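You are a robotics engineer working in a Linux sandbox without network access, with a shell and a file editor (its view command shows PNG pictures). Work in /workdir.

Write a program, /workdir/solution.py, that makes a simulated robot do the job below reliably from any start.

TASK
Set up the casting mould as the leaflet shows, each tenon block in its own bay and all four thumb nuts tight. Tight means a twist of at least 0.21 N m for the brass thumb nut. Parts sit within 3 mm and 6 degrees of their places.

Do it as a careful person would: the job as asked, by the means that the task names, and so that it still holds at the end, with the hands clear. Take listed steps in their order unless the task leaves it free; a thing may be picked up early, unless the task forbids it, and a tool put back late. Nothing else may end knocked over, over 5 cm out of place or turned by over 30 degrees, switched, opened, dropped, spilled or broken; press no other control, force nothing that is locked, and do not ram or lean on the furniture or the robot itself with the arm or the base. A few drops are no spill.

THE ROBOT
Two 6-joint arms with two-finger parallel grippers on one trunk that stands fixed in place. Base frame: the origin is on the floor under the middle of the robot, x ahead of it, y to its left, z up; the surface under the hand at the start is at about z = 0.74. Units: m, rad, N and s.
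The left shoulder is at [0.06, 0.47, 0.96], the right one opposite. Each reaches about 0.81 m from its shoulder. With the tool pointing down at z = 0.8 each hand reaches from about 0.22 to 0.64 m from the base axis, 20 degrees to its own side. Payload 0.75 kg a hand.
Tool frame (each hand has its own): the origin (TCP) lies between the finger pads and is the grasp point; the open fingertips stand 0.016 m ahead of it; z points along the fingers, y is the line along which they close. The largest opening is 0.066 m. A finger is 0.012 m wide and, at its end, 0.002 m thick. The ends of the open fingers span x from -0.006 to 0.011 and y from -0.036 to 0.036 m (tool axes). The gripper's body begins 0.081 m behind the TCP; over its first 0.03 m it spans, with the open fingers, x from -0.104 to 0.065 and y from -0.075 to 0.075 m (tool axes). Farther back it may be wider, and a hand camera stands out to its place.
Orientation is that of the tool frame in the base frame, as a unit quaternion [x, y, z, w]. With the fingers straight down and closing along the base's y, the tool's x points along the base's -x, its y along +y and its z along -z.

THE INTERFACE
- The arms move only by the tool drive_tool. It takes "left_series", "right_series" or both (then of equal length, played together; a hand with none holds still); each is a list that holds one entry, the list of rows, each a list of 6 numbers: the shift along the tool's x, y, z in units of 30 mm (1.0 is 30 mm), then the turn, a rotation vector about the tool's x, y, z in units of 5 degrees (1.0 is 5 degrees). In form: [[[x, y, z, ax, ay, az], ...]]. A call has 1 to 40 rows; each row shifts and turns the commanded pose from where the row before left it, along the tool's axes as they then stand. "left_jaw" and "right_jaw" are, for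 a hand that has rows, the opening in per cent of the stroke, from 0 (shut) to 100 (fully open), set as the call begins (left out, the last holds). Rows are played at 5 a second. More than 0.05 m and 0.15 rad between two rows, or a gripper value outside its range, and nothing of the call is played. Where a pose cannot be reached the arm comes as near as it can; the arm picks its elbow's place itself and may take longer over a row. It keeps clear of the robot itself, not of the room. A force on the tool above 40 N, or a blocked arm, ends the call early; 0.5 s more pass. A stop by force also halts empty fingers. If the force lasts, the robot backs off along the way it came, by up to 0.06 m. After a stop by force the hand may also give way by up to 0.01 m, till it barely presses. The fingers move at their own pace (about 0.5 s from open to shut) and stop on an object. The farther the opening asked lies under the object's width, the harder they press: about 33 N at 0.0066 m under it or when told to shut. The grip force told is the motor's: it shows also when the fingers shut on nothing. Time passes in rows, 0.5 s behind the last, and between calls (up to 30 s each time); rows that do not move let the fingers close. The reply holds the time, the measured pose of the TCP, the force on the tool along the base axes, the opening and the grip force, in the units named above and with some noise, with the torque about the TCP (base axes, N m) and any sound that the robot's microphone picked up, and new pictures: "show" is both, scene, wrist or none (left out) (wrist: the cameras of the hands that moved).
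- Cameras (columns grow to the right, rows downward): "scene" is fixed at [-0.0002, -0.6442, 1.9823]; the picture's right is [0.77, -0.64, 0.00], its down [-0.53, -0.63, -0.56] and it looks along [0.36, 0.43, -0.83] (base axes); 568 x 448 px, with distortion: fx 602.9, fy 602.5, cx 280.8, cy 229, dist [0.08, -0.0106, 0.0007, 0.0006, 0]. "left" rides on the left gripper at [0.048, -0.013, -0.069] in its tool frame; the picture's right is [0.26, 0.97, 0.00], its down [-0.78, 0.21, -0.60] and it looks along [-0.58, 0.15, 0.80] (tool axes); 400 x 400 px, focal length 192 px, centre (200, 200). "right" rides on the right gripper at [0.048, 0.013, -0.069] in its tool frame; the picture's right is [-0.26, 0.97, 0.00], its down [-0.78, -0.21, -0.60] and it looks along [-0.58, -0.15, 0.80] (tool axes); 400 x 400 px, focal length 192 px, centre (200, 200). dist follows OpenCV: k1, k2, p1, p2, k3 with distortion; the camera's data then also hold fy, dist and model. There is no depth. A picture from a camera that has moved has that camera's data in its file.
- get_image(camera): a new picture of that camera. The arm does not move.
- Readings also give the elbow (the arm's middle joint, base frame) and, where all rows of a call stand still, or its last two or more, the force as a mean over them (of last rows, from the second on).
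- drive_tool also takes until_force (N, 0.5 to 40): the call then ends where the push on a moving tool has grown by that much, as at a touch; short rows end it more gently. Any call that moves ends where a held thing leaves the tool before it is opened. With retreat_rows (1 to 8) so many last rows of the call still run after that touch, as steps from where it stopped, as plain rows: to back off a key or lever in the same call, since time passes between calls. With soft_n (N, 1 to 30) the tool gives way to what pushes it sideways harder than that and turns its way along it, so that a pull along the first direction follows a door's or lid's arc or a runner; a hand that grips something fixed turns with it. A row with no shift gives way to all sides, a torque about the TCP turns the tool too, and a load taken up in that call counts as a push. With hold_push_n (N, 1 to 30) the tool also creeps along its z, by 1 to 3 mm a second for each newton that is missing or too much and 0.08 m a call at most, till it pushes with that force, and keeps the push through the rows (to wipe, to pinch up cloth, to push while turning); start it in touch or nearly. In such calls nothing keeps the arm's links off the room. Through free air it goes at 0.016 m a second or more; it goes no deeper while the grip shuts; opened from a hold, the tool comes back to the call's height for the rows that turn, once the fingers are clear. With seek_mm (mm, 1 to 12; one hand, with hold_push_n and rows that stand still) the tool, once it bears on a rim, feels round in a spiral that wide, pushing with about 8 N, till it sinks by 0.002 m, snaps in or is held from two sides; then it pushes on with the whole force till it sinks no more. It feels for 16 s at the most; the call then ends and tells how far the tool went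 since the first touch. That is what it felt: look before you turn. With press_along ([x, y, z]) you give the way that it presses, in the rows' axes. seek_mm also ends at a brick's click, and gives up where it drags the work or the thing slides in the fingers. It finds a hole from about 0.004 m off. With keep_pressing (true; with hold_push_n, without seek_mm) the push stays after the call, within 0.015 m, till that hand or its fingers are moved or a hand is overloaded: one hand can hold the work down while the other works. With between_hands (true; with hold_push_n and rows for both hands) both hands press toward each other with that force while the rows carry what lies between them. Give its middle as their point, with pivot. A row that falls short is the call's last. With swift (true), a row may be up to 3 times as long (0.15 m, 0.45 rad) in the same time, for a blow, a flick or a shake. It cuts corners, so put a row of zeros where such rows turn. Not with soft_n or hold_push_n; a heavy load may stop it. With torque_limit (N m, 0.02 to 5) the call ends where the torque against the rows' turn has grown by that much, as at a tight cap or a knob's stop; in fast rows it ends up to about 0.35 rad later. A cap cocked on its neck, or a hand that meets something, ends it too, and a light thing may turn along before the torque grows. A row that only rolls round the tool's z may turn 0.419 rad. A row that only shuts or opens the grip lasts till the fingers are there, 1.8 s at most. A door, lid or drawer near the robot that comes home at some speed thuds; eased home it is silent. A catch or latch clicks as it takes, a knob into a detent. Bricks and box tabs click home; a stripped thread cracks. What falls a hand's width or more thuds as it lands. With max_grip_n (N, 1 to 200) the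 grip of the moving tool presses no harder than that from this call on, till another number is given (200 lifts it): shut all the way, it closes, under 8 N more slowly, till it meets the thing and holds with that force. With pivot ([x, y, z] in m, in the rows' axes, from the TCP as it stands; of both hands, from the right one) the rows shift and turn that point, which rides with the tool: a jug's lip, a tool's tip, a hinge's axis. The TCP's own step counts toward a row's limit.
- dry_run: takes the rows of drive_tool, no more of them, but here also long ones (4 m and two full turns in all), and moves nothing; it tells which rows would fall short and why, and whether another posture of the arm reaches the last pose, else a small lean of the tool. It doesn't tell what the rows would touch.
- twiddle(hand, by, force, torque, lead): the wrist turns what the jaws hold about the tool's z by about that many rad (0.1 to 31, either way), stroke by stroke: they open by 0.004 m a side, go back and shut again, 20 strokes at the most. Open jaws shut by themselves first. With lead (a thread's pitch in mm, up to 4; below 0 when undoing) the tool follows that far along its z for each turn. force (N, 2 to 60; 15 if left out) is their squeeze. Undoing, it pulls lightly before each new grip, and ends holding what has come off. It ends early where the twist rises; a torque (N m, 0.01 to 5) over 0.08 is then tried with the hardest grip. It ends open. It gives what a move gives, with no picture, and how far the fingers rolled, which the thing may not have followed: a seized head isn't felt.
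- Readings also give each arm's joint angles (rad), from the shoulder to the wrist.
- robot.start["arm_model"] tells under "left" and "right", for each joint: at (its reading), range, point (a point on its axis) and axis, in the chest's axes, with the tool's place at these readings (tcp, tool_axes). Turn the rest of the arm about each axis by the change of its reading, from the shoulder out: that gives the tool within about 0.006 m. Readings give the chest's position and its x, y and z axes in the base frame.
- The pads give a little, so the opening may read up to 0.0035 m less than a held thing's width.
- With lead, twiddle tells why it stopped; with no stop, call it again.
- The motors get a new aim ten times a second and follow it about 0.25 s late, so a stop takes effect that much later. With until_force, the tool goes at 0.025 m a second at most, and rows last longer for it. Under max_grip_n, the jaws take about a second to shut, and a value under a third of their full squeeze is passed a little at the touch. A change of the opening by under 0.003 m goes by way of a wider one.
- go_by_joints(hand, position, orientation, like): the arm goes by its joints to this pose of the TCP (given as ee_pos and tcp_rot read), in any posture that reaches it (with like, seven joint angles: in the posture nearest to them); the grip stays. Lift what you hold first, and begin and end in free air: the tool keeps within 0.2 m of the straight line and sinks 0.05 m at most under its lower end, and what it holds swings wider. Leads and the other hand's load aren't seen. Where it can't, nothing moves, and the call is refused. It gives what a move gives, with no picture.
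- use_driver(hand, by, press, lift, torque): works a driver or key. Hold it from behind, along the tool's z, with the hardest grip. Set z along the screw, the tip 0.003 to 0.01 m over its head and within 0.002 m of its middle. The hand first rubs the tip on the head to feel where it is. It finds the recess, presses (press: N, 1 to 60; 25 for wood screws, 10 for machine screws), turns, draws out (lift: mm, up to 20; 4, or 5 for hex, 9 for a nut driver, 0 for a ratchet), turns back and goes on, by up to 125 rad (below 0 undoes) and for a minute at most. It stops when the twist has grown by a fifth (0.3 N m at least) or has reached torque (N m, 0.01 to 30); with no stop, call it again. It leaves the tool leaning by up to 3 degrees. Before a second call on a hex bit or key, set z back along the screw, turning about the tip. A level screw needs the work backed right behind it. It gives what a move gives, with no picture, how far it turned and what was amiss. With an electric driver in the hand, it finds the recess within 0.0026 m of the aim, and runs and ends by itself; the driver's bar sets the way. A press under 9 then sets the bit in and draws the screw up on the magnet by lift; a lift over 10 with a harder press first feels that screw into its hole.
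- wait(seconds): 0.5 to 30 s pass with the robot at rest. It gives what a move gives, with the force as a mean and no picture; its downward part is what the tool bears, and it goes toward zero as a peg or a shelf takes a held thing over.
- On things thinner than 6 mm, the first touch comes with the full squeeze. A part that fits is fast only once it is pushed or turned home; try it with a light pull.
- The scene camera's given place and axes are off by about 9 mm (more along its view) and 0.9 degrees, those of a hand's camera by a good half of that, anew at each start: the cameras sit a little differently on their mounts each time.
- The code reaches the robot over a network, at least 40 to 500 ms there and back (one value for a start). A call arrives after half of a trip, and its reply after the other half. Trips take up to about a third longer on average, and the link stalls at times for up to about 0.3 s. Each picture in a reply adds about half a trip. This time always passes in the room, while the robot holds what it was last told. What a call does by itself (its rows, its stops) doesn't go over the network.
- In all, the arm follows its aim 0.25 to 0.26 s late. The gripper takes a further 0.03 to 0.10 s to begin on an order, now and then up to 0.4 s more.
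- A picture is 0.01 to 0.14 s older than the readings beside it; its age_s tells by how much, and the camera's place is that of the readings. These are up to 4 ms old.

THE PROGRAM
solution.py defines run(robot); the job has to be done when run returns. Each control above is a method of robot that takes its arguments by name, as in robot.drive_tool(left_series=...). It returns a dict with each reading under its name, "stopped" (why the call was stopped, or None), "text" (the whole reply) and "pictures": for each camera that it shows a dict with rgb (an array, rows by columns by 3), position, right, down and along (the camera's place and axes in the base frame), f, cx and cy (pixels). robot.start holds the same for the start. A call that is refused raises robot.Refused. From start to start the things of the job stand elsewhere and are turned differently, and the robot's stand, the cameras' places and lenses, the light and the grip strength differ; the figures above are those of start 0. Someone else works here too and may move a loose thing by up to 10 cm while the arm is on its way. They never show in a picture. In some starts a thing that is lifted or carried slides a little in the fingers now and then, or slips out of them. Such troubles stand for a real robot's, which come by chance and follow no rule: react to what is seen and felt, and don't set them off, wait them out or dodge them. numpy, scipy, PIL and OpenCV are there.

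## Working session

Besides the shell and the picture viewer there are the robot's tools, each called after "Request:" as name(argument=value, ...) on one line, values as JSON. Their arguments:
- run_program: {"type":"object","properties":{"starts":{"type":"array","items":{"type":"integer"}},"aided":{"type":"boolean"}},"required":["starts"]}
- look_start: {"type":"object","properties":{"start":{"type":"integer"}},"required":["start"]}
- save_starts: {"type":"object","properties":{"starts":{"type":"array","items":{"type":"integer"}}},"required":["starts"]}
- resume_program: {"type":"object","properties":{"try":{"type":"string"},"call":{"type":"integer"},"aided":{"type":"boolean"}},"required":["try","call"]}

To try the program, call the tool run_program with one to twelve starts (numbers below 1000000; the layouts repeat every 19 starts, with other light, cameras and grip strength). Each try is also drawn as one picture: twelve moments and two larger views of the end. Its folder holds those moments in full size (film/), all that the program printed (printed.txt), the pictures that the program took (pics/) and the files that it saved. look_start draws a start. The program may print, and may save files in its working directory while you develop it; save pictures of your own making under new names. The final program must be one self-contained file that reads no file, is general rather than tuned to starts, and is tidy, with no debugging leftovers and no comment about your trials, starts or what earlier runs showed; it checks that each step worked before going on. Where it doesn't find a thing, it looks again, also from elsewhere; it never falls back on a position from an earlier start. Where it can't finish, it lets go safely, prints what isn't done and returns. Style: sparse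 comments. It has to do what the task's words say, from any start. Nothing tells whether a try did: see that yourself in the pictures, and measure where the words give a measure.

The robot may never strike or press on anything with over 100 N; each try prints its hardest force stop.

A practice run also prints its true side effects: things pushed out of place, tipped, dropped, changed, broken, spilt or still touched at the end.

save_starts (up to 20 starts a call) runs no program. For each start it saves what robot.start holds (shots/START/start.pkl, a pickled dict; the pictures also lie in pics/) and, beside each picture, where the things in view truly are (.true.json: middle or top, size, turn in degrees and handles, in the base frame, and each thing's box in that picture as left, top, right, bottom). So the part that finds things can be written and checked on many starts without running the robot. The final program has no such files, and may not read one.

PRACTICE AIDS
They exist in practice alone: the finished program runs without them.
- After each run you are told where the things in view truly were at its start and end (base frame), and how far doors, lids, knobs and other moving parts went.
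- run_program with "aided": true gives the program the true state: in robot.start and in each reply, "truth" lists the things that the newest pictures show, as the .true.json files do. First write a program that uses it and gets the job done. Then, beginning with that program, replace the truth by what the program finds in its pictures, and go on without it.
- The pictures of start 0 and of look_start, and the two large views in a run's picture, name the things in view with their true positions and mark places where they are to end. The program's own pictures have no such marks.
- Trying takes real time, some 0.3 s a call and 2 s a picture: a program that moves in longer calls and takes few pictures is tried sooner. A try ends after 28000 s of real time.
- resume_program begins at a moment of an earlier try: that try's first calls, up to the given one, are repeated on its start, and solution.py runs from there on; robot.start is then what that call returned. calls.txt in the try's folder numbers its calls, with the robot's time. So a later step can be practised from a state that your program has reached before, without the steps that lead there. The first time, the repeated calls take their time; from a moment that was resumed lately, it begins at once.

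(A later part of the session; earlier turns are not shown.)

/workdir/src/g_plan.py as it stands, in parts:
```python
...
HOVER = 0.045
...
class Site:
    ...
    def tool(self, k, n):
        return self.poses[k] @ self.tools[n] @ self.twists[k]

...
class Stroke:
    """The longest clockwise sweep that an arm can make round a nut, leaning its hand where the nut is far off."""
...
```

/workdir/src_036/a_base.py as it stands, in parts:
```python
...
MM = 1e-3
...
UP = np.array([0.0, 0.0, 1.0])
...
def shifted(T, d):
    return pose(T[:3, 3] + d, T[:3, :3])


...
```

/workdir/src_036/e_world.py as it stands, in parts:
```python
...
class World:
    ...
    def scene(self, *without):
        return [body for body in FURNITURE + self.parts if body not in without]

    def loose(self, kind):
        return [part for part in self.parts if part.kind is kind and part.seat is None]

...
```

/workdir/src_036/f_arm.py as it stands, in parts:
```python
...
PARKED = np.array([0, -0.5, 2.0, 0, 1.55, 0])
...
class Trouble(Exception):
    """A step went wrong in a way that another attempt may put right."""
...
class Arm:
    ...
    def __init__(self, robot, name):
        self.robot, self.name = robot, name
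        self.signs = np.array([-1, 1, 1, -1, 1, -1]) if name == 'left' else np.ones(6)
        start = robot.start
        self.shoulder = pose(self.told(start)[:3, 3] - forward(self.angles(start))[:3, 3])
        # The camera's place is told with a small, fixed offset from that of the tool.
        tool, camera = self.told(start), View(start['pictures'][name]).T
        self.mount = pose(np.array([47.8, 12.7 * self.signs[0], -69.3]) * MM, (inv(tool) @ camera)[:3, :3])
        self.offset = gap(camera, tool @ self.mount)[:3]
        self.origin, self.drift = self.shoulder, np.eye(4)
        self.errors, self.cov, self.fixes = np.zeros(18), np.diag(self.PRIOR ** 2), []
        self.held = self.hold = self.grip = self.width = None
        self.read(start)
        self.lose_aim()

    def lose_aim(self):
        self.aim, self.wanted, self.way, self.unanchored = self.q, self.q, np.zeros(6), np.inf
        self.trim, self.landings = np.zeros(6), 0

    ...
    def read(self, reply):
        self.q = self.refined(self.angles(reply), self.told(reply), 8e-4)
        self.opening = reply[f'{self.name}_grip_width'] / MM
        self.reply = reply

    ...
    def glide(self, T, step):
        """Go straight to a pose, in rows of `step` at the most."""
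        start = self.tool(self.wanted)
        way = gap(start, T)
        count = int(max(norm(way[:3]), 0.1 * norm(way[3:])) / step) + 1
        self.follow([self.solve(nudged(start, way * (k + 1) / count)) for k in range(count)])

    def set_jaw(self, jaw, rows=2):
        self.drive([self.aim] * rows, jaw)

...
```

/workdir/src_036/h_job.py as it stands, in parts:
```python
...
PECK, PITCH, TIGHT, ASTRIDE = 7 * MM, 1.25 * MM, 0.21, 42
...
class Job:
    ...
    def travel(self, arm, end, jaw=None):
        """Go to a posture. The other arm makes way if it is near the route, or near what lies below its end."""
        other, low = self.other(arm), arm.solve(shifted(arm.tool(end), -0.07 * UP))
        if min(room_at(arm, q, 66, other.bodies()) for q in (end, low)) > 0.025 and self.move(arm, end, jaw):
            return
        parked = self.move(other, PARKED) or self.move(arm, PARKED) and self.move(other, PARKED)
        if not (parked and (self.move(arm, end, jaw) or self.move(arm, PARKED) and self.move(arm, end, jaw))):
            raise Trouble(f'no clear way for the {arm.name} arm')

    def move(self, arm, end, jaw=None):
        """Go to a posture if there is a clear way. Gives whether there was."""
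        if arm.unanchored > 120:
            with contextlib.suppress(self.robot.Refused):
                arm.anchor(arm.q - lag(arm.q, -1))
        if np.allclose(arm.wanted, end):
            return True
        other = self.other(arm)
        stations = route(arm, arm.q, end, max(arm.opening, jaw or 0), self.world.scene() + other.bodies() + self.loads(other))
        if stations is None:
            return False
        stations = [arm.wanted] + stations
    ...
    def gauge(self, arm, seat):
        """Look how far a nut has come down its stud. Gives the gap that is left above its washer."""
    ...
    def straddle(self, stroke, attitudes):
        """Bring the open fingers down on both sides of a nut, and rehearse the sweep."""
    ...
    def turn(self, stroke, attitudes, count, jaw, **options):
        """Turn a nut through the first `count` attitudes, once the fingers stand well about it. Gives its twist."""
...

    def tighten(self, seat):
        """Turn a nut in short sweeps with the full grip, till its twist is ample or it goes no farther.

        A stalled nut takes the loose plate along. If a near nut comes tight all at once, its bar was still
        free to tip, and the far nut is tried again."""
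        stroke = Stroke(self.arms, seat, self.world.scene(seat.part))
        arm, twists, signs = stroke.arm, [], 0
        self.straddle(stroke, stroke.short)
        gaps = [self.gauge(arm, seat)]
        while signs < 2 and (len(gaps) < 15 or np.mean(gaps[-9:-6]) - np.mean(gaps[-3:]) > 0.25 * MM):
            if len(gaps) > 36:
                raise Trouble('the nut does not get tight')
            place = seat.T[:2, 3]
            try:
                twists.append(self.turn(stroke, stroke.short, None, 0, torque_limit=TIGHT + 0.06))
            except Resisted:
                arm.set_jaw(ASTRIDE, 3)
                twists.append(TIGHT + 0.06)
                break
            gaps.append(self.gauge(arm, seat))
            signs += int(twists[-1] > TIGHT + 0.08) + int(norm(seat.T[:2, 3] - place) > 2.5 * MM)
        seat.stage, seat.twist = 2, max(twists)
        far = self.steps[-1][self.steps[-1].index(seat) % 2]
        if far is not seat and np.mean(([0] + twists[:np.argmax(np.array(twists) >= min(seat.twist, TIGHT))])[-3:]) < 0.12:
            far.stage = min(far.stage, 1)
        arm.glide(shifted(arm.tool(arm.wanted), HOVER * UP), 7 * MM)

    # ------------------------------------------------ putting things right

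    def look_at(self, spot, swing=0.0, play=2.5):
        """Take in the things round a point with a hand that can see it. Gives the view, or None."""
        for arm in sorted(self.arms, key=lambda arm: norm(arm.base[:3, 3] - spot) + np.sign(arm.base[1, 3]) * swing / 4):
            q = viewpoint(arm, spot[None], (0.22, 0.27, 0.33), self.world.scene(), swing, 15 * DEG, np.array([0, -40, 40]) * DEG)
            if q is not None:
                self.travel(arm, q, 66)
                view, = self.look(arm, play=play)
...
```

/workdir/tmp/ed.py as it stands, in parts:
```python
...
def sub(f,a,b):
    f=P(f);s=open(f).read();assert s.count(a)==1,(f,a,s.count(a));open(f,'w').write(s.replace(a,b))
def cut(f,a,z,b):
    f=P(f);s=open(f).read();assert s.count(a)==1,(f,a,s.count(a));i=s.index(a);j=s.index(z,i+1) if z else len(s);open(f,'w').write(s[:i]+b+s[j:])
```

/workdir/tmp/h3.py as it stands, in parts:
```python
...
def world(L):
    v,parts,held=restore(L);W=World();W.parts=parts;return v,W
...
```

```bash
cd /workdir; cat tmp/tw2.py; cat tmp/z_log.py | head -150; grep -n "class Stroke" -A45 src/g_plan.py; ls runs | tail -30
```

```text
import pickle,sys,re
import numpy as np
for run in sys.argv[1:]:
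    print('=====',run)
    L=pickle.load(open(f'/workdir/runs/{run}/log.pkl','rb'))['log'];cur=None
    def state(n,seat):
        T=L[n-1][2].get('truth') or []
        bars=[t for t in T if 'bar' in t['name']];ends=[t for t in T if 'end wall' in t['name'] or 'bay wall' in t['name']]
        if not bars: return None
        ya=np.mean([(t['yaw']+180)%180-90 for t in bars]);c=np.mean([t['centre'] for t in bars],0)
        a=np.radians(ya);R=np.array([[np.cos(a),-np.sin(a)],[np.sin(a),np.cos(a)]])
        nuts=[t for t in T if 'nut' in t['name']]
        if len(bars)==2: p=c[:2]+R@np.array(seat)/1e3
        else: p=c[:2]+R@np.array([seat[0],0])/1e3
        nuts=[t for t in nuts if np.linalg.norm(np.array(t['centre'][:2])-p)<.02]
        return ya,(nuts[0]['yaw']-ya if nuts else np.nan),(np.array(nuts[0]['centre']) if nuts else p)
    def out():
        if not cur or not cur['T']: return
        S=cur['S'];d=lambda a,b:(a-b+180)%360-180
        print(cur['n'],'g%.0f'%np.median(cur['g']),'idle',cur['I'],' '.join('%.0f(%s/%s)'%(100*(t-np.mean(cur['I'])),*(('%.0f'%d(a[1],b[1])).replace('nan','?') if a and b else '?','%.0f'%(a[0]-b[0]) if a and b else '?')) for t,a,b in zip(cur['T'],S,S[1:]+[None])))
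    for l in open(f'/workdir/runs/{run}/trace.txt'):
        n=int(l.split()[0]) if l[0].isdigit() else 0
        if 'SNAP' in l:
            out();cur=dict(n=re.search(r'\((.*)\)',l)[1],T=[],I=[],S=[],g=[]) if 'tighten' in l else None
            if cur: seat=eval(cur['n'])
        elif cur is None: continue
        elif ' NUT ' in l and 'arc' in l: cur['n']+=l.strip().split('NUT')[1]
        elif '  gap' in l and cur['I']: cur['S'].append(state(n,seat))
        elif '  turn' in l:
            m=re.search(r'turn \d+ (\d+) tw(\S+) .* w(\S+) g(\d+)',l)
            if m[1]=='0': cur['T'].append(float(m[2]));cur['g'].append(float(m[4]))
            else: cur['I'].append(float(m[2]))
    out()

import pickle, time as _t, traceback, functools
np.set_printoptions(suppress=True,linewidth=200,precision=2)
class Tap:
    """dev only: logs every call"""
    def __init__(s,r): s.r=r;s.start=r.start;s.Refused=r.Refused;s.log=[];s.tag='';s.time=0
    def __getattr__(s,n):
        def f(**k):
            if s.time>G.get('cap',9e9): raise TimeoutError('cap')
            o=getattr(s.r,n)(**k);s.time=o.get('time') or s.time
            c=dict(o)
            if o.get('pictures'): c['pictures']={m:{a:b for a,b in p.items() if a!='rgb'} for m,p in o['pictures'].items()}
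            s.log.append((n,k,c,s.tag,[(a.aim.copy(),a.errors.copy()) for a in s.__dict__.get('arms',[])]));return o
        return f
    def save(s,**extra): pickle.dump(dict(log=s.log,start=s.start,**extra),open('log.pkl','wb'))
def pack(v): return dict(png=cv2.imencode('.png',v.rgb.astype(np.uint8))[1],T=v.T,focus=v.focus,centre=v.centre,dist=v.dist,q=getattr(v,'q',None),opening=getattr(v,'opening',None),hand=[h.T for h in v.hand],other=getattr(v,'other',None))
TR=[];LOOKS=[];G={}
def note(*a): TR.append('%d t%.0f '%(len(G['R'].log),G['R'].time)+' '.join(str(x) for x in a))
def mm(x,n=1): return (np.asarray(x)*1e3).round(n).tolist()
def gp(A,B): g=gap(A,B);return '%s%s'%(mm(g[:3]),(g[3:]/DEG).round(1).tolist())
def hook(cls,name,before=None,after=None):
    f=getattr(cls,name)
    def g(s,*a,**k):
        if before: before(s,*a,**k)
        r=f(s,*a,**k)
        if after: after(s,r,*a,**k)
        return r
    setattr(cls,name,g)
def _look(job,V,*arms,**kw):
    arm=arms[0];h=arm.held;n=len(LOOKS)
    for v,a in zip(V,arms):
        v.other=job.other(a).opening;H=[b.held for b in job.arms if b.held]
        LOOKS.append(dict(call=len(G['R'].log),view=pack(v),arm=a.name,leaflet=LEAFLET.T,plate=PLATE.T.copy(),parts=[(KINDS.index(p.kind),p.T,p.seat is not None) for p in job.world.parts],held=(KINDS.index(H[0].kind),H[0].T) if H else None,tool=a.tool(),grip=a.grip))
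    dr=[norm(a.tool()[:3,3]-(inv(a.drift)@a.tool())[:3,3]) for a in arms]
    note(' look#%d'%n,'cam',np.round(G['cam'][-len(arms):],2).tolist(),'dr',mm(dr),'pl',mm(PLATE.T[:2,3])+[round(float(yaw_of(PLATE.T)/DEG),1)],*(('held'+G['J'],gp(G.get('grip',arm.grip),arm.grip),'at',mm(h.T[:3,3]),'w%.1f'%arm.opening) if h else ()))
hook(Job,'look',lambda j,a,*b,**kw:G.update(grip=a.grip),_look)
hook(Arm,'place_view',after=lambda s,r,*a:G.setdefault('cam',[]).append(r[1]))
hook(Arm,'miss',after=lambda s,r,*a:G.setdefault('m',[]).append(float(round(r*1e3,1))))
hook(Arm,'land',lambda s,*a,**k:G.update(m=[]),lambda s,r,*a,**k:note(' land',G['m']))
hook(Job,'peck',after=lambda s,r,arm,seat,mouth,k:note('  peck',k%4,gp(mouth,arm.tool()@arm.grip)))
hook(Job,'slide_in',lambda s,arm,seat,*a:note('  sunk',mm(s.sunk(arm,seat))),lambda s,r,arm,seat,*a:r and note('  in',mm(s.sunk(arm,seat))))
hook(Job,'hang_in',lambda s,arm,seat,*a:note('  sunk',mm(s.sunk(arm,seat))),lambda s,r,arm,seat,g,mouth,*a:note('  in' if r else '  out',mm(s.sunk(arm,seat)),'y',mm(gap(mouth,arm.tool()@arm.grip)[1]),'sway',mm(s.sway[arm])))
hook(Job,'hand_over',lambda s,g,seat:note('HAND OVER',g.name),lambda s,r,g,seat:note(' handed',r,mm(apply(inv(s.other(g).grip),PINCH)),'w%.1f'%s.other(g).opening))
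hook(Job,'follow_slots',after=lambda s,r,seat,v:note('  slots',mm(seat.T[:2,3]),'%.2f'%(yaw_of(seat.T)/DEG-90),[gp(e.T,e.part.T) for e in s.steps[1]]))
hook(Job,'check_seat',after=lambda s,r,seat,*a:(seat.part and (G.get('insp') or seat.kind is END_WALL and any(b.part for b in s.steps[2]))) or note(' SEATED' if seat.part else ' NOT SEATED',seat,G.pop('J',''),'' if seat.part else gp(seat.T,seat.kind.nearest(a[0].T,seat.T))+' fit%.2f'%a[0].fit))
hook(Job,'search',lambda s,k,*a:note('search',k.name),lambda s,r,k,*a:note(' searched',[(mm(p.T[:3,3],0),round(tilt_of(p.T)/DEG),round(p.fit,2)) for p in s.world.loose(k)]))
hook(World,'judge',after=lambda s,r,p,v,f,T:G.update(J='%s%s'%(np.round(f,2).tolist(),r.round(2).tolist())))
hook(Job,'recover',lambda s:note('recover'))
hook(Job,'watch',after=lambda s,r,arm,sights,*p:note(' watch',len(r),mm(r[-1].camera(r[-1].q)[0][:3,3],0)))
hook(Job,'fill',lambda s,seat:snap(s,str(seat)))
def _choose(j,r,seat):
    p,part=r;note('plan',part.kind.name,mm(part.T[:3,3],0),'tilt%.0f'%(tilt_of(part.T)/DEG),p.arm.name,'c%.1f'%p.cost,'lean%.0f'%np.degrees(np.arccos(min(1,-p.tool[2,2]))),mm(apply(inv(part.T)@p.tool,PINCH),0),'direct' if p.direct else 'stop' if p.shove is None else 'SHOVE%s o%d'%(mm(p.shove,0),p.opening))
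hook(Job,'choose',after=_choose)
hook(World,'confirm',lambda s,p,v:G.update(T=p.T),lambda s,r,p,v:note(' confirm',r,'fit%.2f'%p.fit,gp(G['T'],p.kind.nearest(p.T,G['T']))))
hook(Job,'take',after=lambda s,r,plan,part:note(' taken',gp(inv(plan.tool)@G['pT'],plan.arm.grip)),before=lambda s,plan,part:G.update(pT=part.T))
hook(Job,'insert',lambda s,arm,seat:note('insert',seat))
hook(Job,'put_down',lambda s,*a:note('put down'))
_T0=Trouble.__init__
def _tr(s,*a): _T0(s,*a);note('TROUBLE',*[str(x).replace('stopped: stopped','stopped').replace('the force on the tool passed its limit at','FORCE')[:80] for x in a])
Trouble.__init__=_tr
SNAPS={};RESUME=None
def pk(p): return dict(kind=KINDS.index(p.kind),**{k:v for k,v in p.__dict__.items() if k not in('kind','shape','views','seat')})
def snap(job,name=''):
    seats=[s for st in job.steps for s in st];P=job.world.parts
    SNAPS[len(G['R'].log)]=pickle.dumps(dict(name=name,plate=PLATE.T.copy(),leaflet=LEAFLET.T,room=ROOM.T,parts=[pk(p) for p in P],seats=[({k:v for k,v in s.__dict__.items() if k not in('kind','part')},P.index(s.part) if s.part in P else None) for s in seats],
        arms=[{**{k:v for k,v in a.__dict__.items() if k not in('robot','held','reply','other','view')},'held':a.held and pk(a.held)} for a in job.arms],start={k:v for k,v in G['R'].start.items() if k!='pictures'},cams={n:{**p,'rgb':np.zeros((2,2,3),np.uint8)} for n,p in G['R'].start['pictures'].items()}))
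    note('SNAP',name)
def up(d):
    p=Part(KINDS[d['kind']],d['T']);p.__dict__.update({k:v for k,v in d.items() if k!='kind'});return p
def unsnap(job,S):
    PLATE.T[:]=S.get('plate',np.eye(4));LEAFLET.T,ROOM.T=S['leaflet'],S['room'];job.world.parts=P=[up(d) for d in S['parts']]
    for s,(d,k) in zip([s for st in job.steps for s in st],S['seats']):
        s.__dict__.update({a:b for a,b in d.items() if a not in('entry',) and (k is not None or s.kind is not NUT)})
        if k is not None: s.part=P[k];P[k].seat=s
    for a,d in zip(job.arms,S['arms']): a.__dict__.update(d);a.held=d['held'] and up(d['held']);a.unanchored=np.inf
def session(robot,body):
    R=Tap(robot);G['R']=R
    if RESUME:
        S=pickle.loads(RESUME);R.start={**S['start'],'pictures':S['cams']}
    job=Job(R);R.arms=job.arms;t=_t.process_time()
    if RESUME: unsnap(job,S)
    import builtins;globals()['print']=lambda *a,**k:None if k else note('PRINT',*a)
    try: body(job)
    except Exception as e: note(traceback.format_exc()[-900:]);builtins.print('EXC',repr(e))
    builtins.print('seated',sum(s.part is not None for st in job.steps for s in st),'stages',[s.stage for s in job.steps[-1]],'troubles',sum('TROUBLE' in l for l in TR),'cpu %.0f'%(_t.process_time()-t))
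    R.save(looks=LOOKS,views=[pack(v) for v in G.get('V',[])]);open('trace.txt','w').write('\n'.join(TR)+'\n');pickle.dump(SNAPS,open('snaps.pkl','wb'))
hook(Job,'survey',after=lambda j,V:(G.update(V=V),note('survey',[len(a.fixes) for a in j.arms],[len(j.world.loose(k)) for k in KINDS])))

def _tw(a,r):
    x=a.reply;n=a.name;G['tw']='tw%.2f Mz%.2f F%s w%.1f g%.0f'%(r,x[n+'_torque'][2],np.round(x[n+'_wrist_force']).astype(int).tolist(),a.opening,x[n+'_grip_force']);G['tp']=apply(a.tool(),PINCH)
    G['tw']+=' '.join(l for l in x['text'].split('\n') if not l.startswith(('left','right','time','chest')))
hook(Arm,'twist',after=_tw)
def _turn(j,r,st,att,jaw,**k):
    spot=st.seat.T[:3,3]+4*MM*UP;note('  turn',len(att)-1,jaw,G['tw'],'end',mm(G['tp']-spot),'back',mm(apply(st.arm.tool(),PINCH)-spot))
hook(Job,'sweep',after=_turn)
hook(Job,'straddle',after=lambda j,r,st,a:note('  straddled veer',mm(st.veer),'idle %.2f'%st.idle))
hook(Job,'gauge',after=lambda j,r,a,s:note('  gap',mm(r,2),mm(s.part.T[:2,3]-s.T[:2,3])))
hook(Stroke,'__init__',after=lambda s,r,*a:note('NUT',s.arm.name[0].upper(),'/%.0f'%np.degrees(np.arccos(min(1,-s.long[0][2,2]))),'arc%.0f'%((len(s.long)-1)*7.5)))
hook(Job,'run_down',lambda s,seat:snap(s,'run '+str(seat)))
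hook(Job,'tighten',lambda s,seat:snap(s,'tighten '+str(seat)),lambda s,r,seat:note('NUT twist %.2f'%seat.twist,[x.stage for x in s.steps[-1]]))
hook(Job,'inspect',lambda s:G.update(insp=1),lambda s,r:G.update(insp=0))
449:class Stroke:
450-    """The longest clockwise sweep that an arm can make round a nut, leaning its hand where the nut is far off."""
451-
452-    STEP = 7.5 * DEG
453-
454-    def __init__(self, arms, seat, scene):
455-        self.seat, self.veer, self.idle = seat, np.zeros(3), 0.0
456-        options = self.arcs(arms, scene, 1.6, 0.7, 2 * MM) or self.arcs(arms, scene, 2.5, 0.55, 0.5 * MM)
457-        if not options:
458-            raise Trouble('no hand has room to turn the nut')
459-        _, self.arm, self.long, outward = max(options, key=lambda option: option[0])
460-        last = min(max(outward, 5), len(self.long) - 1)
461-        self.short = self.long[max(last - 5, 0):last + 1]
462-
463-    def arcs(self, arms, scene, most_strain, least_bend, margin):
464-        """The sweeps that are within reach and clear, each with its merit, its arm and where it points outward."""
465-        options, lower = [], self.seat.place[2, 3] - (NUT_DOWN - 2) * MM
466-        for arm, lean in itertools.product(arms, np.arange(0, 69, 4) * DEG):
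467-            outward = self.seat.T[:3, 3] - arm.base[:3, 3]
468-            attitudes = np.array([leaning(np.arctan2(outward[1], outward[0]) - k * self.STEP, lean) for k in range(-12, 13)])
469-            tools = self.tools(attitudes)
470-            q = arm.solve(tools)
471-            fine = [reached and hand_room(shifted(T, -lower * UP), 44, scene, 3 * MM) > margin
472-                    for reached, T in zip((strain(q) < most_strain) & (q[:, 2] > least_bend), tools)]
473-            for arc in (list(steps) for clear, steps in itertools.groupby(range(25), fine.__getitem__) if clear):
474-                if len(arc) > 4:
475-                    options.append((len(arc) - 3 * lean - 2 * strain(q[arc]).mean(), arm, attitudes[arc], 12 - arc[0]))
476-        return options
477-
478-    def tools(self, attitudes):
479-        return poses_of(self.seat.T[:3, 3] + 4 * MM * UP - attitudes @ PINCH, attitudes)
031_start39
032_start39
033_start39
034_start39
035_start34
035_start35
035_start40
035_start42
036_start57
036_start59
036_start61
036_start62
036_start64
036_start66
036_start68
036_start70
036_start71
036_start72
036_start73
036_start74
037_start1904
037_start1915
037_start1923
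037_start1934
037_start1942
037_start1953
037_start1961
037_start1972
037_start1991
037_start2010
```

```bash
cd /workdir; export OPENBLAS_NUM_THREADS=1; python3 tmp/tw2.py 036_start57 036_start59 036_start61 036_start62 036_start64 036_start66 036_start68 036_start70 036_start71 036_start73 036_start74 | cut -c1-420
```

```text
===== 036_start57
96, 42 L /44 arc90 g31 idle [0.06, -0.01] 2(?/0) -4(?/0) -2(?/0) 1(?/0) 28(?/-0) 30(?/0) 27(?/0) 26(?/0) 26(?/0) 22(?/0) 24(?/0) 24(?/0) 15(?/0) 15(?/0)
96, -42 R /48 arc75 g31 idle [0.02, 0.0] 5(38/0) 3(37/0) -1(36/0) 2(38/0) 30(38/0) 5(10/0) 8(0/0) 7(0/0) -12(0/0) 3(1/0) 3(0/0) 0(0/0) 0(0/0)
-96, 42 L /0 arc180 g31 idle [0.03, 0.09] 0(?/0) 3(?/0) 9(?/0) 12(?/0) 13(?/0) 17(?/0) 29(?/0) 20(?/0) 16(?/0) 16(?/0) 17(?/0) 17(?/0) 13(?/0)
-96, -42 R /4 arc180 g31 idle [0.02, -0.01] 6(35/0) 8(36/0) 8(38/0) 14(37/0) 18(33/0) 24(29/0) 28(29/0) 22(14/0)
===== 036_start59
96, 42 L /28 arc135 g33 idle [-0.07, -0.11, -0.06] 7(38/0) 0(37/0) 5(37/0) 4(37/0) 2(38/0) 6(37/0) 13(38/-0) 14(37/0) 52(15/0)
96, -42 L /44 arc105 g33 idle [-0.13, -0.07] 5(?/0) 4(?/0) 7(?/0) 5(?/0) 5(?/0) 7(?/0) 8(?/0) 51(?/0) 51(?/0)
-96, 42 L /0 arc180 g33 idle [-0.06, 0.04, -0.03] 9(?/0) 9(?/0) 7(?/0) 13(?/0) 15(?/0) 21(?/0) 28(?/0) 30(?/0) 37(?/0)
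-96, -42 L /0 arc180 g33 idle [0.12, 0.07] 8(?/1) 12(?/0) -2(?/0) 16(?/0) 2(?/0) 8(?/0) 8(?/0) 20(?/0) 20(?/0) 19(?/0) 26(?/0) 38(?/0)
===== 036_start61
96, 42 L /48 arc75 g25 idle [-0.04, -0.02] 4(?/0) 6(?/0) 8(?/0) 29(?/0) 6(?/0) 13(?/0) 11(?/0) 11(?/0) 5(?/0) 4(?/0) 8(?/0) 10(?/0) 8(?/0) 8(?/0)
96, -42 R /52 arc45 g25 idle [0.19, 0.13] 8(37/0) 4(33/0) 7(34/0) 11(38/0) 4(40/0) 2(37/0) 9(35/0) 9(38/0) 34(38/0) 12(12/0) 12(-0/0)
-96, 42 L /0 arc180 g25 idle [-0.0, -0.03] 10(?/0) 6(?/0) 18(?/0) 15(?/0) 18(?/0) 18(?/0) 22(?/0) 28(?/0) 28(?/0) 36(?/0) 40(?/0)
-96, -42 R /24 arc150 g25 idle [0.01, -0.01] 0(37/0) -3(37/0) 2(38/0) 1(41/0) 5(36/0) 11(37/0) 11(36/0) 18(37/0) 33(34/0) 26(18/0)
===== 036_start62
96, 42 L /44 arc135 g33 idle [-0.05, 0.0] -0(?/0) 4(?/0) 2(?/0) 8(?/0) 12(?/0) 40(?/0) 34(?/0)
96, -42 L /40 arc90 g33 idle [-0.02, 0.02] 1(?/0) 8(?/0) 4(?/0) 7(?/0) 25(?/0) 9(?/-1) 10(?/0) 15(?/0) 16(?/0) 16(?/0) 21(?/0) 16(?/0) 21(?/0) 21(?/0)
-96, 42 L /0 arc180 g33 idle [0.04, 0.07] 6(?/0) 6(?/0) 2(?/0) 9(?/0) 18(?/0) 26(?/0) 29(?/0) 12(?/0) 0(?/0) 6(?/0) 8(?/0)
96, 42 L /44 arc135 g33 idle [-0.03, 0.01] 30(?/0) 33(?/0)
-96, -42 L /0 arc180 g33 idle [0.04, -0.01, 0.07] 7(37/0) 5(37/1) 6(37/0) 18(37/0) 22(33/0) 19(29/0) 21(31/0) 27(29/0) 31(28/0) 31(30/0)
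96, -42 L /40 arc90 g33 idle [-0.0, -0.02] 24(?/0)
===== 036_start64
96, 42 L /52 arc75 g33 idle [-0.04, -0.01] 2(?/0) -2(?/0) 10(?/0) 14(?/0) 8(?/0) 38(?/0) 37(?/0)
96, -42 R /52 arc45 g33 idle [0.13, 0.2] 2(?/0) -2(?/0) -2(?/0) 2(?/0) -2(?/0) -8(?/0) -1(?/0) 16(?/0) 45(?/0) 38(?/0)
-96, 42 L /0 arc180 g33 idle [-0.01, 0.01] 12(?/0) 15(?/0) 7(?/0) 12(?/0) 19(?/0) 19(?/0) 28(?/0) 26(?/0) 30(?/0) 33(?/0)
-96, -42 R /24 arc150 g33 idle [-0.05, -0.03] 10(38/0) 11(37/0) 16(37/0) 17(37/0) 19(37/0) 27(37/0) 29(30/0) 35(16/0)
===== 036_start66
96, 42 L /52 arc60 g33 idle [0.1, 0.09, 0.08] 5(?/0) 1(?/0) -0(?/0) 2(?/0) 5(?/0) 14(?/0)
96, -42 R /52 arc45 g33 idle [0.16, 0.2, -0.15, 0.14, 0.16, 0.14] 10(?/0) 9(?/0) 4(?/0) 7(?/0) 9(?/0) 15(?/0) 7(?/0) 7(?/0) 7(?/1) 28(?/0) 45(?/0) 48(?/0)
-96, 42 L /4 arc180 g33 idle [-0.02, 0.01] 11(?/0) 2(?/0) 6(?/0) 6(?/0) 3(?/0) 12(?/0) 16(?/0) 20(?/-0) 32(?/0) 48(?/0)
-96, -42 R /20 arc150 g33 idle [-0.06, -0.03] 10(37/0) 14(38/0) 12(31/0) 15(29/0) 20(30/0) 26(29/0) 26(29/0)
===== 036_start68
96, 42 L /48 arc60 g32 idle [0.11, 0.05] -1(?/0) 10(?/0) 2(?/0) 4(?/0) 26(?/0) 47(?/0) 37(?/0)
96, -42 R /48 arc45 g32 idle [-0.02, 0.07, 0.07] 15(38/0) 7(38/0) 7(37/0) 15(31/1) 12(36/0) 13(37/0) 7(39/0) 12(36/0) 44(30/0)
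-96, 42 L /0 arc180 g32 idle [0.03, -0.01] 5(?/0) 12(?/0) 16(?/0) 20(?/0) 21(?/0) 24(?/0) 33(?/0) 20(?/0) 16(?/0) 20(?/0) 14(?/0) 17(?/0) 18(?/0) 24(?/0)
-96, -42 R /16 arc150 g32 idle [-0.01, 0.01] 4(?/0) 7(?/0) 3(?/0) 11(?/0) 5(?/0) 12(?/0) 15(?/0) 17(?/0) 17(?/0) 26(?/0) 28(?/0)
===== 036_start70
96, 42 L /36 arc120 g21 idle [-0.07, -0.07] 1(36/0) 6(36/0) 5(39/0) 3(38/0) 5(34/0) 9(32/-0) 29(22/0) 29(2/-0)
96, -42 L /40 arc75 g21 idle [-0.06, -0.07] 6(?/0) 14(?/0) 10(?/-0) 2(?/0) 4(?/0) 6(?/0) 10(?/0) 1(?/0) 6(?/0) 4(?/0) 8(?/0) 4(?/0) 2(?/0) 11(?/-0)
-96, 42 L /0 arc180 g21 idle [0.08, 0.09] -4(?/0) -6(?/0) -4(?/0) -6(?/0) 1(?/0) 9(?/0) 1(?/0) 2(?/0) 6(?/0) 22(?/0) 15(?/0) 8(?/0) 8(?/0) 20(?/0) 8(?/0) 16(?/0) 12(?/0) 19(?/0)
96, 42 L /32 arc120 g21 idle [-0.06, -0.05] 28(0/0) 24(0/0) 26(0/0) 30(0/0) 26(0/0) 30(0/0)
-96, -42 L /0 arc180 g21 idle [0.01, 0.09] 6(?/0) 5(?/0) 4(?/0) 7(?/0) 9(?/0) 9(?/0) 10(?/0) 21(?/0) 17(?/0) 21(?/0) 18(?/0) 24(?/0) 15(?/0) 20(?/0) 20(?/0) 15(?/0) 22(?/0) 23(?/0) 23(?/0)
96, -42 L /44 arc90 g21 idle [-0.06, -0.04] 8(?/0) 4(?/0) 8(?/0) 9(?/0) 9(?/0) 11(?/0) 12(?/0) 9(?/-0) 11(?/0) 15(?/0) 3(?/0) 8(?/0) 7(?/0) 4(?/0)
===== 036_start71
96, 42 L /48 arc60 g25 idle [0.04, 0.05] 4(?/0) 3(?/0) 6(?/0) 4(?/0) 4(?/0) 15(?/0) 40(?/-0) 18(?/0) 10(?/0) 6(?/0) 16(?/0) 12(?/0) 6(?/0) 6(?/-0)
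96, -42 R /52 arc45 g25 idle [0.1, 0.14] 9(?/0) 4(?/0) 8(?/0) 7(?/0) -1(?/0) 7(?/0) 5(?/0) 20(?/0) 8(?/0) 13(?/0) 9(?/0) 23(?/0) 14(?/0) 15(?/0)
-96, 42 L /4 arc180 g25 idle [-0.01, 0.01] 1(?/0) 5(?/0) 11(?/-0) 11(?/0) 15(?/0) 19(?/0) 21(?/0) 33(?/0) 5(?/0) 36(?/0)
-96, -42 R /16 arc150 g25 idle [-0.02, 0.0] 11(33/0) 10(34/0) 12(37/0) 10(37/0) 11(37/0) 22(32/0) 17(29/0) 26(29/0) 17(13/0) 23(0/0) 20(0/0) 23(0/0)
96, -42 R /52 arc45 g25 idle [0.11, 0.11, 0.09] 19(?/0) 14(?/0) 19(?/0) 21(?/0) 17(?/0) 20(?/0) 22(?/0) 18(?/0) 17(?/0) 24(?/0) 21(?/0) 16(?/0) 22(?/0) 18(?/0)
===== 036_start73
96, 42 L /40 arc90 g22 idle [-0.05, -0.02] 4(?/0) 6(?/0) 8(?/0) 10(?/0) 18(?/0) 20(?/0) 20(?/0)
96, -42 R /48 arc75 g22 idle [-0.01, -0.01] 5(33/0) 0(37/0) 2(39/0) -1(40/0) -1(34/0) -2(36/0) 3(38/0) 4(19/0) 1(2/0) 0(1/0) -3(2/0) 1(1/0) 11(0/0) 11(1/0)
-96, 42 L /0 arc180 g22 idle [0.04, -0.0] 18(?/0) 17(?/0) 20(?/0) 26(?/0) 30(?/0) 35(?/0)
-96, -42 R /4 arc180 g22 idle [-0.02, -0.04] 5(?/0) 8(?/0) 8(?/0) 11(?/0) 16(?/0) 14(?/0) 13(?/0) 19(?/0) 25(?/0) 30(?/0) 31(?/0)
===== 036_start74
96, 42 L /52 arc60 g26 idle [0.07, 0.08, 0.06] 7(?/0) 5(?/0) 1(?/0) 4(?/0) 13(?/0) 11(?/0) 6(?/0) 23(?/0) 30(?/0) 27(?/-0) 37(?/0)
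96, -42 R /52 arc60 g26 idle [0.09, 0.1] 2(28/0) 5(31/0) 6(32/0) -2(30/0) 4(36/0) 6(39/0) 5(38/0) 6(33/0) 8(30/0) 5(30/0) 4(33/0) 4(32/0) 22(10/0)
-96, 42 L /0 arc180 g26 idle [-0.02, -0.04] 32(35/0) 35(36/0)
96, 42 L /52 arc60 g26 idle [0.08, 0.03] 38(0/0) 24(0/0) 42(0/0)
-96, -42 R /16 arc150 g26 idle [-0.07, -0.04] 4(?/0) 4(?/0) 12(?/0) 5(?/0) 5(?/0) 5(?/0) 5(?/0) 11(?/0) 12(?/0) 26(?/0) 34(?/0) 29(?/0)
96, -42 R /52 arc75 g26 idle [-0.03, -0.06] 36(34/0) 26(23/0) 15(8/0) 18(0/0) 16(1/0) 8(1/0) 6(1/0) 10(1/0)
```

```bash
cd /workdir/tmp; cat ed.py; cat > e_t1.py <<'EOF'
from ed import *
cut('h_job','    def tighten(self, seat):','    # ------------------------------------------------ putting things right','''    def tighten(self, seat):
        """Turn a nut in short sweeps with the full grip, till ample twist is felt repeatedly or it goes no farther.

        If a near nut comes tight all at once, its bar was still free to tip, and the far nut is tried again."""
        stroke = Stroke(self.arms, seat, self.world.scene(seat.part))
        arm, twists, signs, stalls = stroke.arm, [], 0, 0
        self.straddle(stroke, stroke.short)
        gaps = [self.gauge(arm, seat)]
        while signs < 3 and stalls < 4:
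            if len(gaps) > 40:
                raise Trouble('the nut does not get tight')
            try:
                twists.append(self.turn(stroke, stroke.short, 6 - stalls, 0, torque_limit=TIGHT + 0.06))
                signs += twists[-1] > TIGHT + 0.08
            except Resisted:
                twists.append(TIGHT + 0.06)
                signs += 2
                arm.set_jaw(ASTRIDE, 3)
                if signs < 3:
                    arm.glide(shifted(arm.tool(), 0.03 * UP), 7 * MM)
                    self.straddle(stroke, stroke.short)
            gaps.append(self.gauge(arm, seat))
            stalls += len(gaps) > 14 and np.mean(gaps[-9:-6]) - np.mean(gaps[-3:]) < 0.25 * MM
        seat.stage, seat.twist = 2, max(twists)
        far = self.steps[-1][self.steps[-1].index(seat) % 2]
        rising = [0] + twists[:np.argmax(np.array(twists) >= min(seat.twist, TIGHT))]
        if far is not seat and np.mean(rising[-3:]) < 0.12:
            far.stage = min(far.stage, 1)
        arm.glide(shifted(arm.tool(arm.wanted), HOVER * UP), 7 * MM)

''')
sub('h_job','''                self.move(arm, PARKED)

    def report(self):
        for seat in self.seats:
            if not seat.part:
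                print(f'Not done: the {seat} is not in place.')
            elif seat.kind is NUT:
                print(f'The {seat} is tight; {seat.twist:.2f} N m were read.' if seat.stage > 1 else f'Not done: the {seat} is loose.')
''','''                self.move(arm, PARKED)
        for arm in self.arms:
            with contextlib.suppress(Trouble, self.robot.Refused):
                self.move(arm, arm.home)

    def report(self):
        for seat in self.seats:
            if not seat.part:
                print(f'Not done: the {seat} is not in place.')
            elif seat.kind is NUT and seat.stage < 2:
                print(f'Not done: the {seat} is not tight.')
            elif seat.kind is NUT:
                proof = f'{seat.twist:.2f} N m were read' if seat.twist >= TIGHT else 'the full grip turns it no farther'
                print(f'The {seat} is tight: {proof}.')
''')
sub('f_arm','''        self.read(start)
        self.lose_aim()
''','''        self.read(start)
        self.home = self.q
        self.lose_aim()
''')
EOF
python3 e_t1.py; cd ..; grep -n "def route" -B30 -A50 src/g_plan.py | sed -n 1,130p
```

```text
import os
def P(f): return f if os.path.exists(f) else '/workdir/src/%s.py'%f
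def sub(f,a,b):
    f=P(f);s=open(f).read();assert s.count(a)==1,(f,a,s.count(a));open(f,'w').write(s.replace(a,b))
def cut(f,a,z,b):
    f=P(f);s=open(f).read();assert s.count(a)==1,(f,a,s.count(a));i=s.index(a);j=s.index(z,i+1) if z else len(s);open(f,'w').write(s[:i]+b+s[j:])
1-# ---------------------------------------------------------------- planning
2-
3-# The wall on the left and the plate that carries the arms, in the base frame.
4-ROOM = Body(Shape().span((0, 1000), (640, 800), (700, 1400), 'none').span((-200, 196), (-700, 700), (700, 846), 'none'))
5-HANDS = {}
6-FOREARM_POINTS = np.array(list(itertools.product((-35, 35), (-35, 35), range(0, 301, 50)))) * MM
7-
8-
9-def hand_at(T, opening):
10-    key = int(round(opening))
11-    if key not in HANDS:
12-        HANDS[key] = hand_points(key)
13-    return apply(T, HANDS[key])
14-
15-
16-def leaning(heading, tilt, roll=0.0):
17-    return rot_z(heading) @ rot_y(-tilt) @ DOWN @ rot_z(roll)
18-
19-
20-def room_at(arm, q, opening, scene, most=0.03):
21-    """Clearance of the hand and its load in a posture."""
22-    T = arm.tool(q)
23-    points = np.vstack([hand_at(T, opening), apply(arm.links(q)[1], FOREARM_POINTS)])
24-    if arm.held:
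25-        points = np.vstack([points, apply(T @ arm.grip, np.vstack([arm.held.kind.rim, arm.held.kind.skin]))])
26-    return clearance(points, scene + [ROOM], most)
27-
28-
29:def route(arm, start, end, opening, scene, margin=0.025):
30-    """Postures that lead from one to another clear of everything, or None."""
31-    ends = [room_at(arm, q, opening, scene) for q in (start, end)]
32-    places = [arm.tool(q)[:3, 3] for q in (start, end)]
33-
34-    def is_clear(a, b):
35-        for q in ramp(a, b, 0.018):
36-            away = [norm(arm.tool(q)[:3, 3] - place) for place in places]
37-            wanted = min(margin, *(room - 3 * MM + 0.15 * d for room, d in zip(ends, away)))
38-            if room_at(arm, q, opening, scene, wanted + MM) < wanted:
39-                return False
40-        return True
41-
42-    def drawn_in(q, share):
43-        return np.r_[q[0], q[1:3] + share * (PARKED[1:3] + [0.2, 0.3] - q[1:3]), q[3:]]
44-
45-    def raised(q, angle):
46-        return q - [0, angle, 0, 0, 0, 0]
47-
48-    middle = (start + end) / 2
49-    ways = [[]] + [[raised(middle, a)] for a in (0.08, 0.2, 0.35)]
50-    ways += [[raised(start, a), raised(end, a)] for a in (0.1, 0.2, 0.35)]
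51-    for share, a in itertools.product((0.25, 0.5, 1.0), (0.0, 0.15, 0.4)):
52-        ways += [[drawn_in(raised(q, a), share) for q in vias] for vias in ([middle], [start, end])]
53-        ways += [[raised(start, a), drawn_in(start, share), drawn_in(end, share), raised(end, a)]] * (a > 0)
54-    for vias in ways:
55-        stations = [start] + vias + [end]
56-        if all(is_clear(a, b) for a, b in zip(stations, stations[1:])):
57-            return stations[1:]
58-    return None
59-
60-
61-def in_sight(arm, q, sights, scene):
62-    """The share of some points that the hand's camera would see from a posture."""
63-    camera = arm.camera(q)[0]
64-    local = apply(inv(camera), sights)
65-    framed = (np.abs(local[:, 0]) < 0.8 * local[:, 2]) & (np.abs(local[:, 1] + 0.4 * local[:, 2]) < 0.48 * local[:, 2])
66-    return np.mean(framed & (cast(scene, camera[:3, 3], sights - camera[:3, 3])[0] > 1 - 0.012 / local[:, 2]))
67-
68-
69-def viewpoint(arm, sights, distances, scene, swing=0.0, tilt=10 * DEG, rolls=(0.0,), across=np.zeros(3)):
70-    """A posture from which the hand's camera sees some points, looking across a direction if it can, or None."""
71-    target, camera = np.mean(sights, 0), nudged(arm.mount, arm.errors[12:])
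72-    toward = target - arm.base[:3, 3]
73-    swings, tilts, rolls, distances = np.array(list(itertools.product(
74-        np.arange(-90, 91, 15) * DEG, np.arange(-30, 61, 10) * DEG, rolls, distances))).T
75-    R = np.array([leaning(np.arctan2(toward[1], toward[0]) + a, b, c) for a, b, c in zip(swings, tilts, rolls)])
76-    spots = apply(camera, distances[:, None] * unit(np.array([0, -0.3, 1])))
77-    poses = poses_of(target - np.einsum('nij,nj->ni', R, spots), R)
78-    q = arm.solve(poses)
79-    cost = strain(q) + 2 * (swings - swing) ** 2 + 2 * (tilts - tilt) ** 2 + 0.3 * rolls ** 2 + 12 * (distances - distances.min())
```

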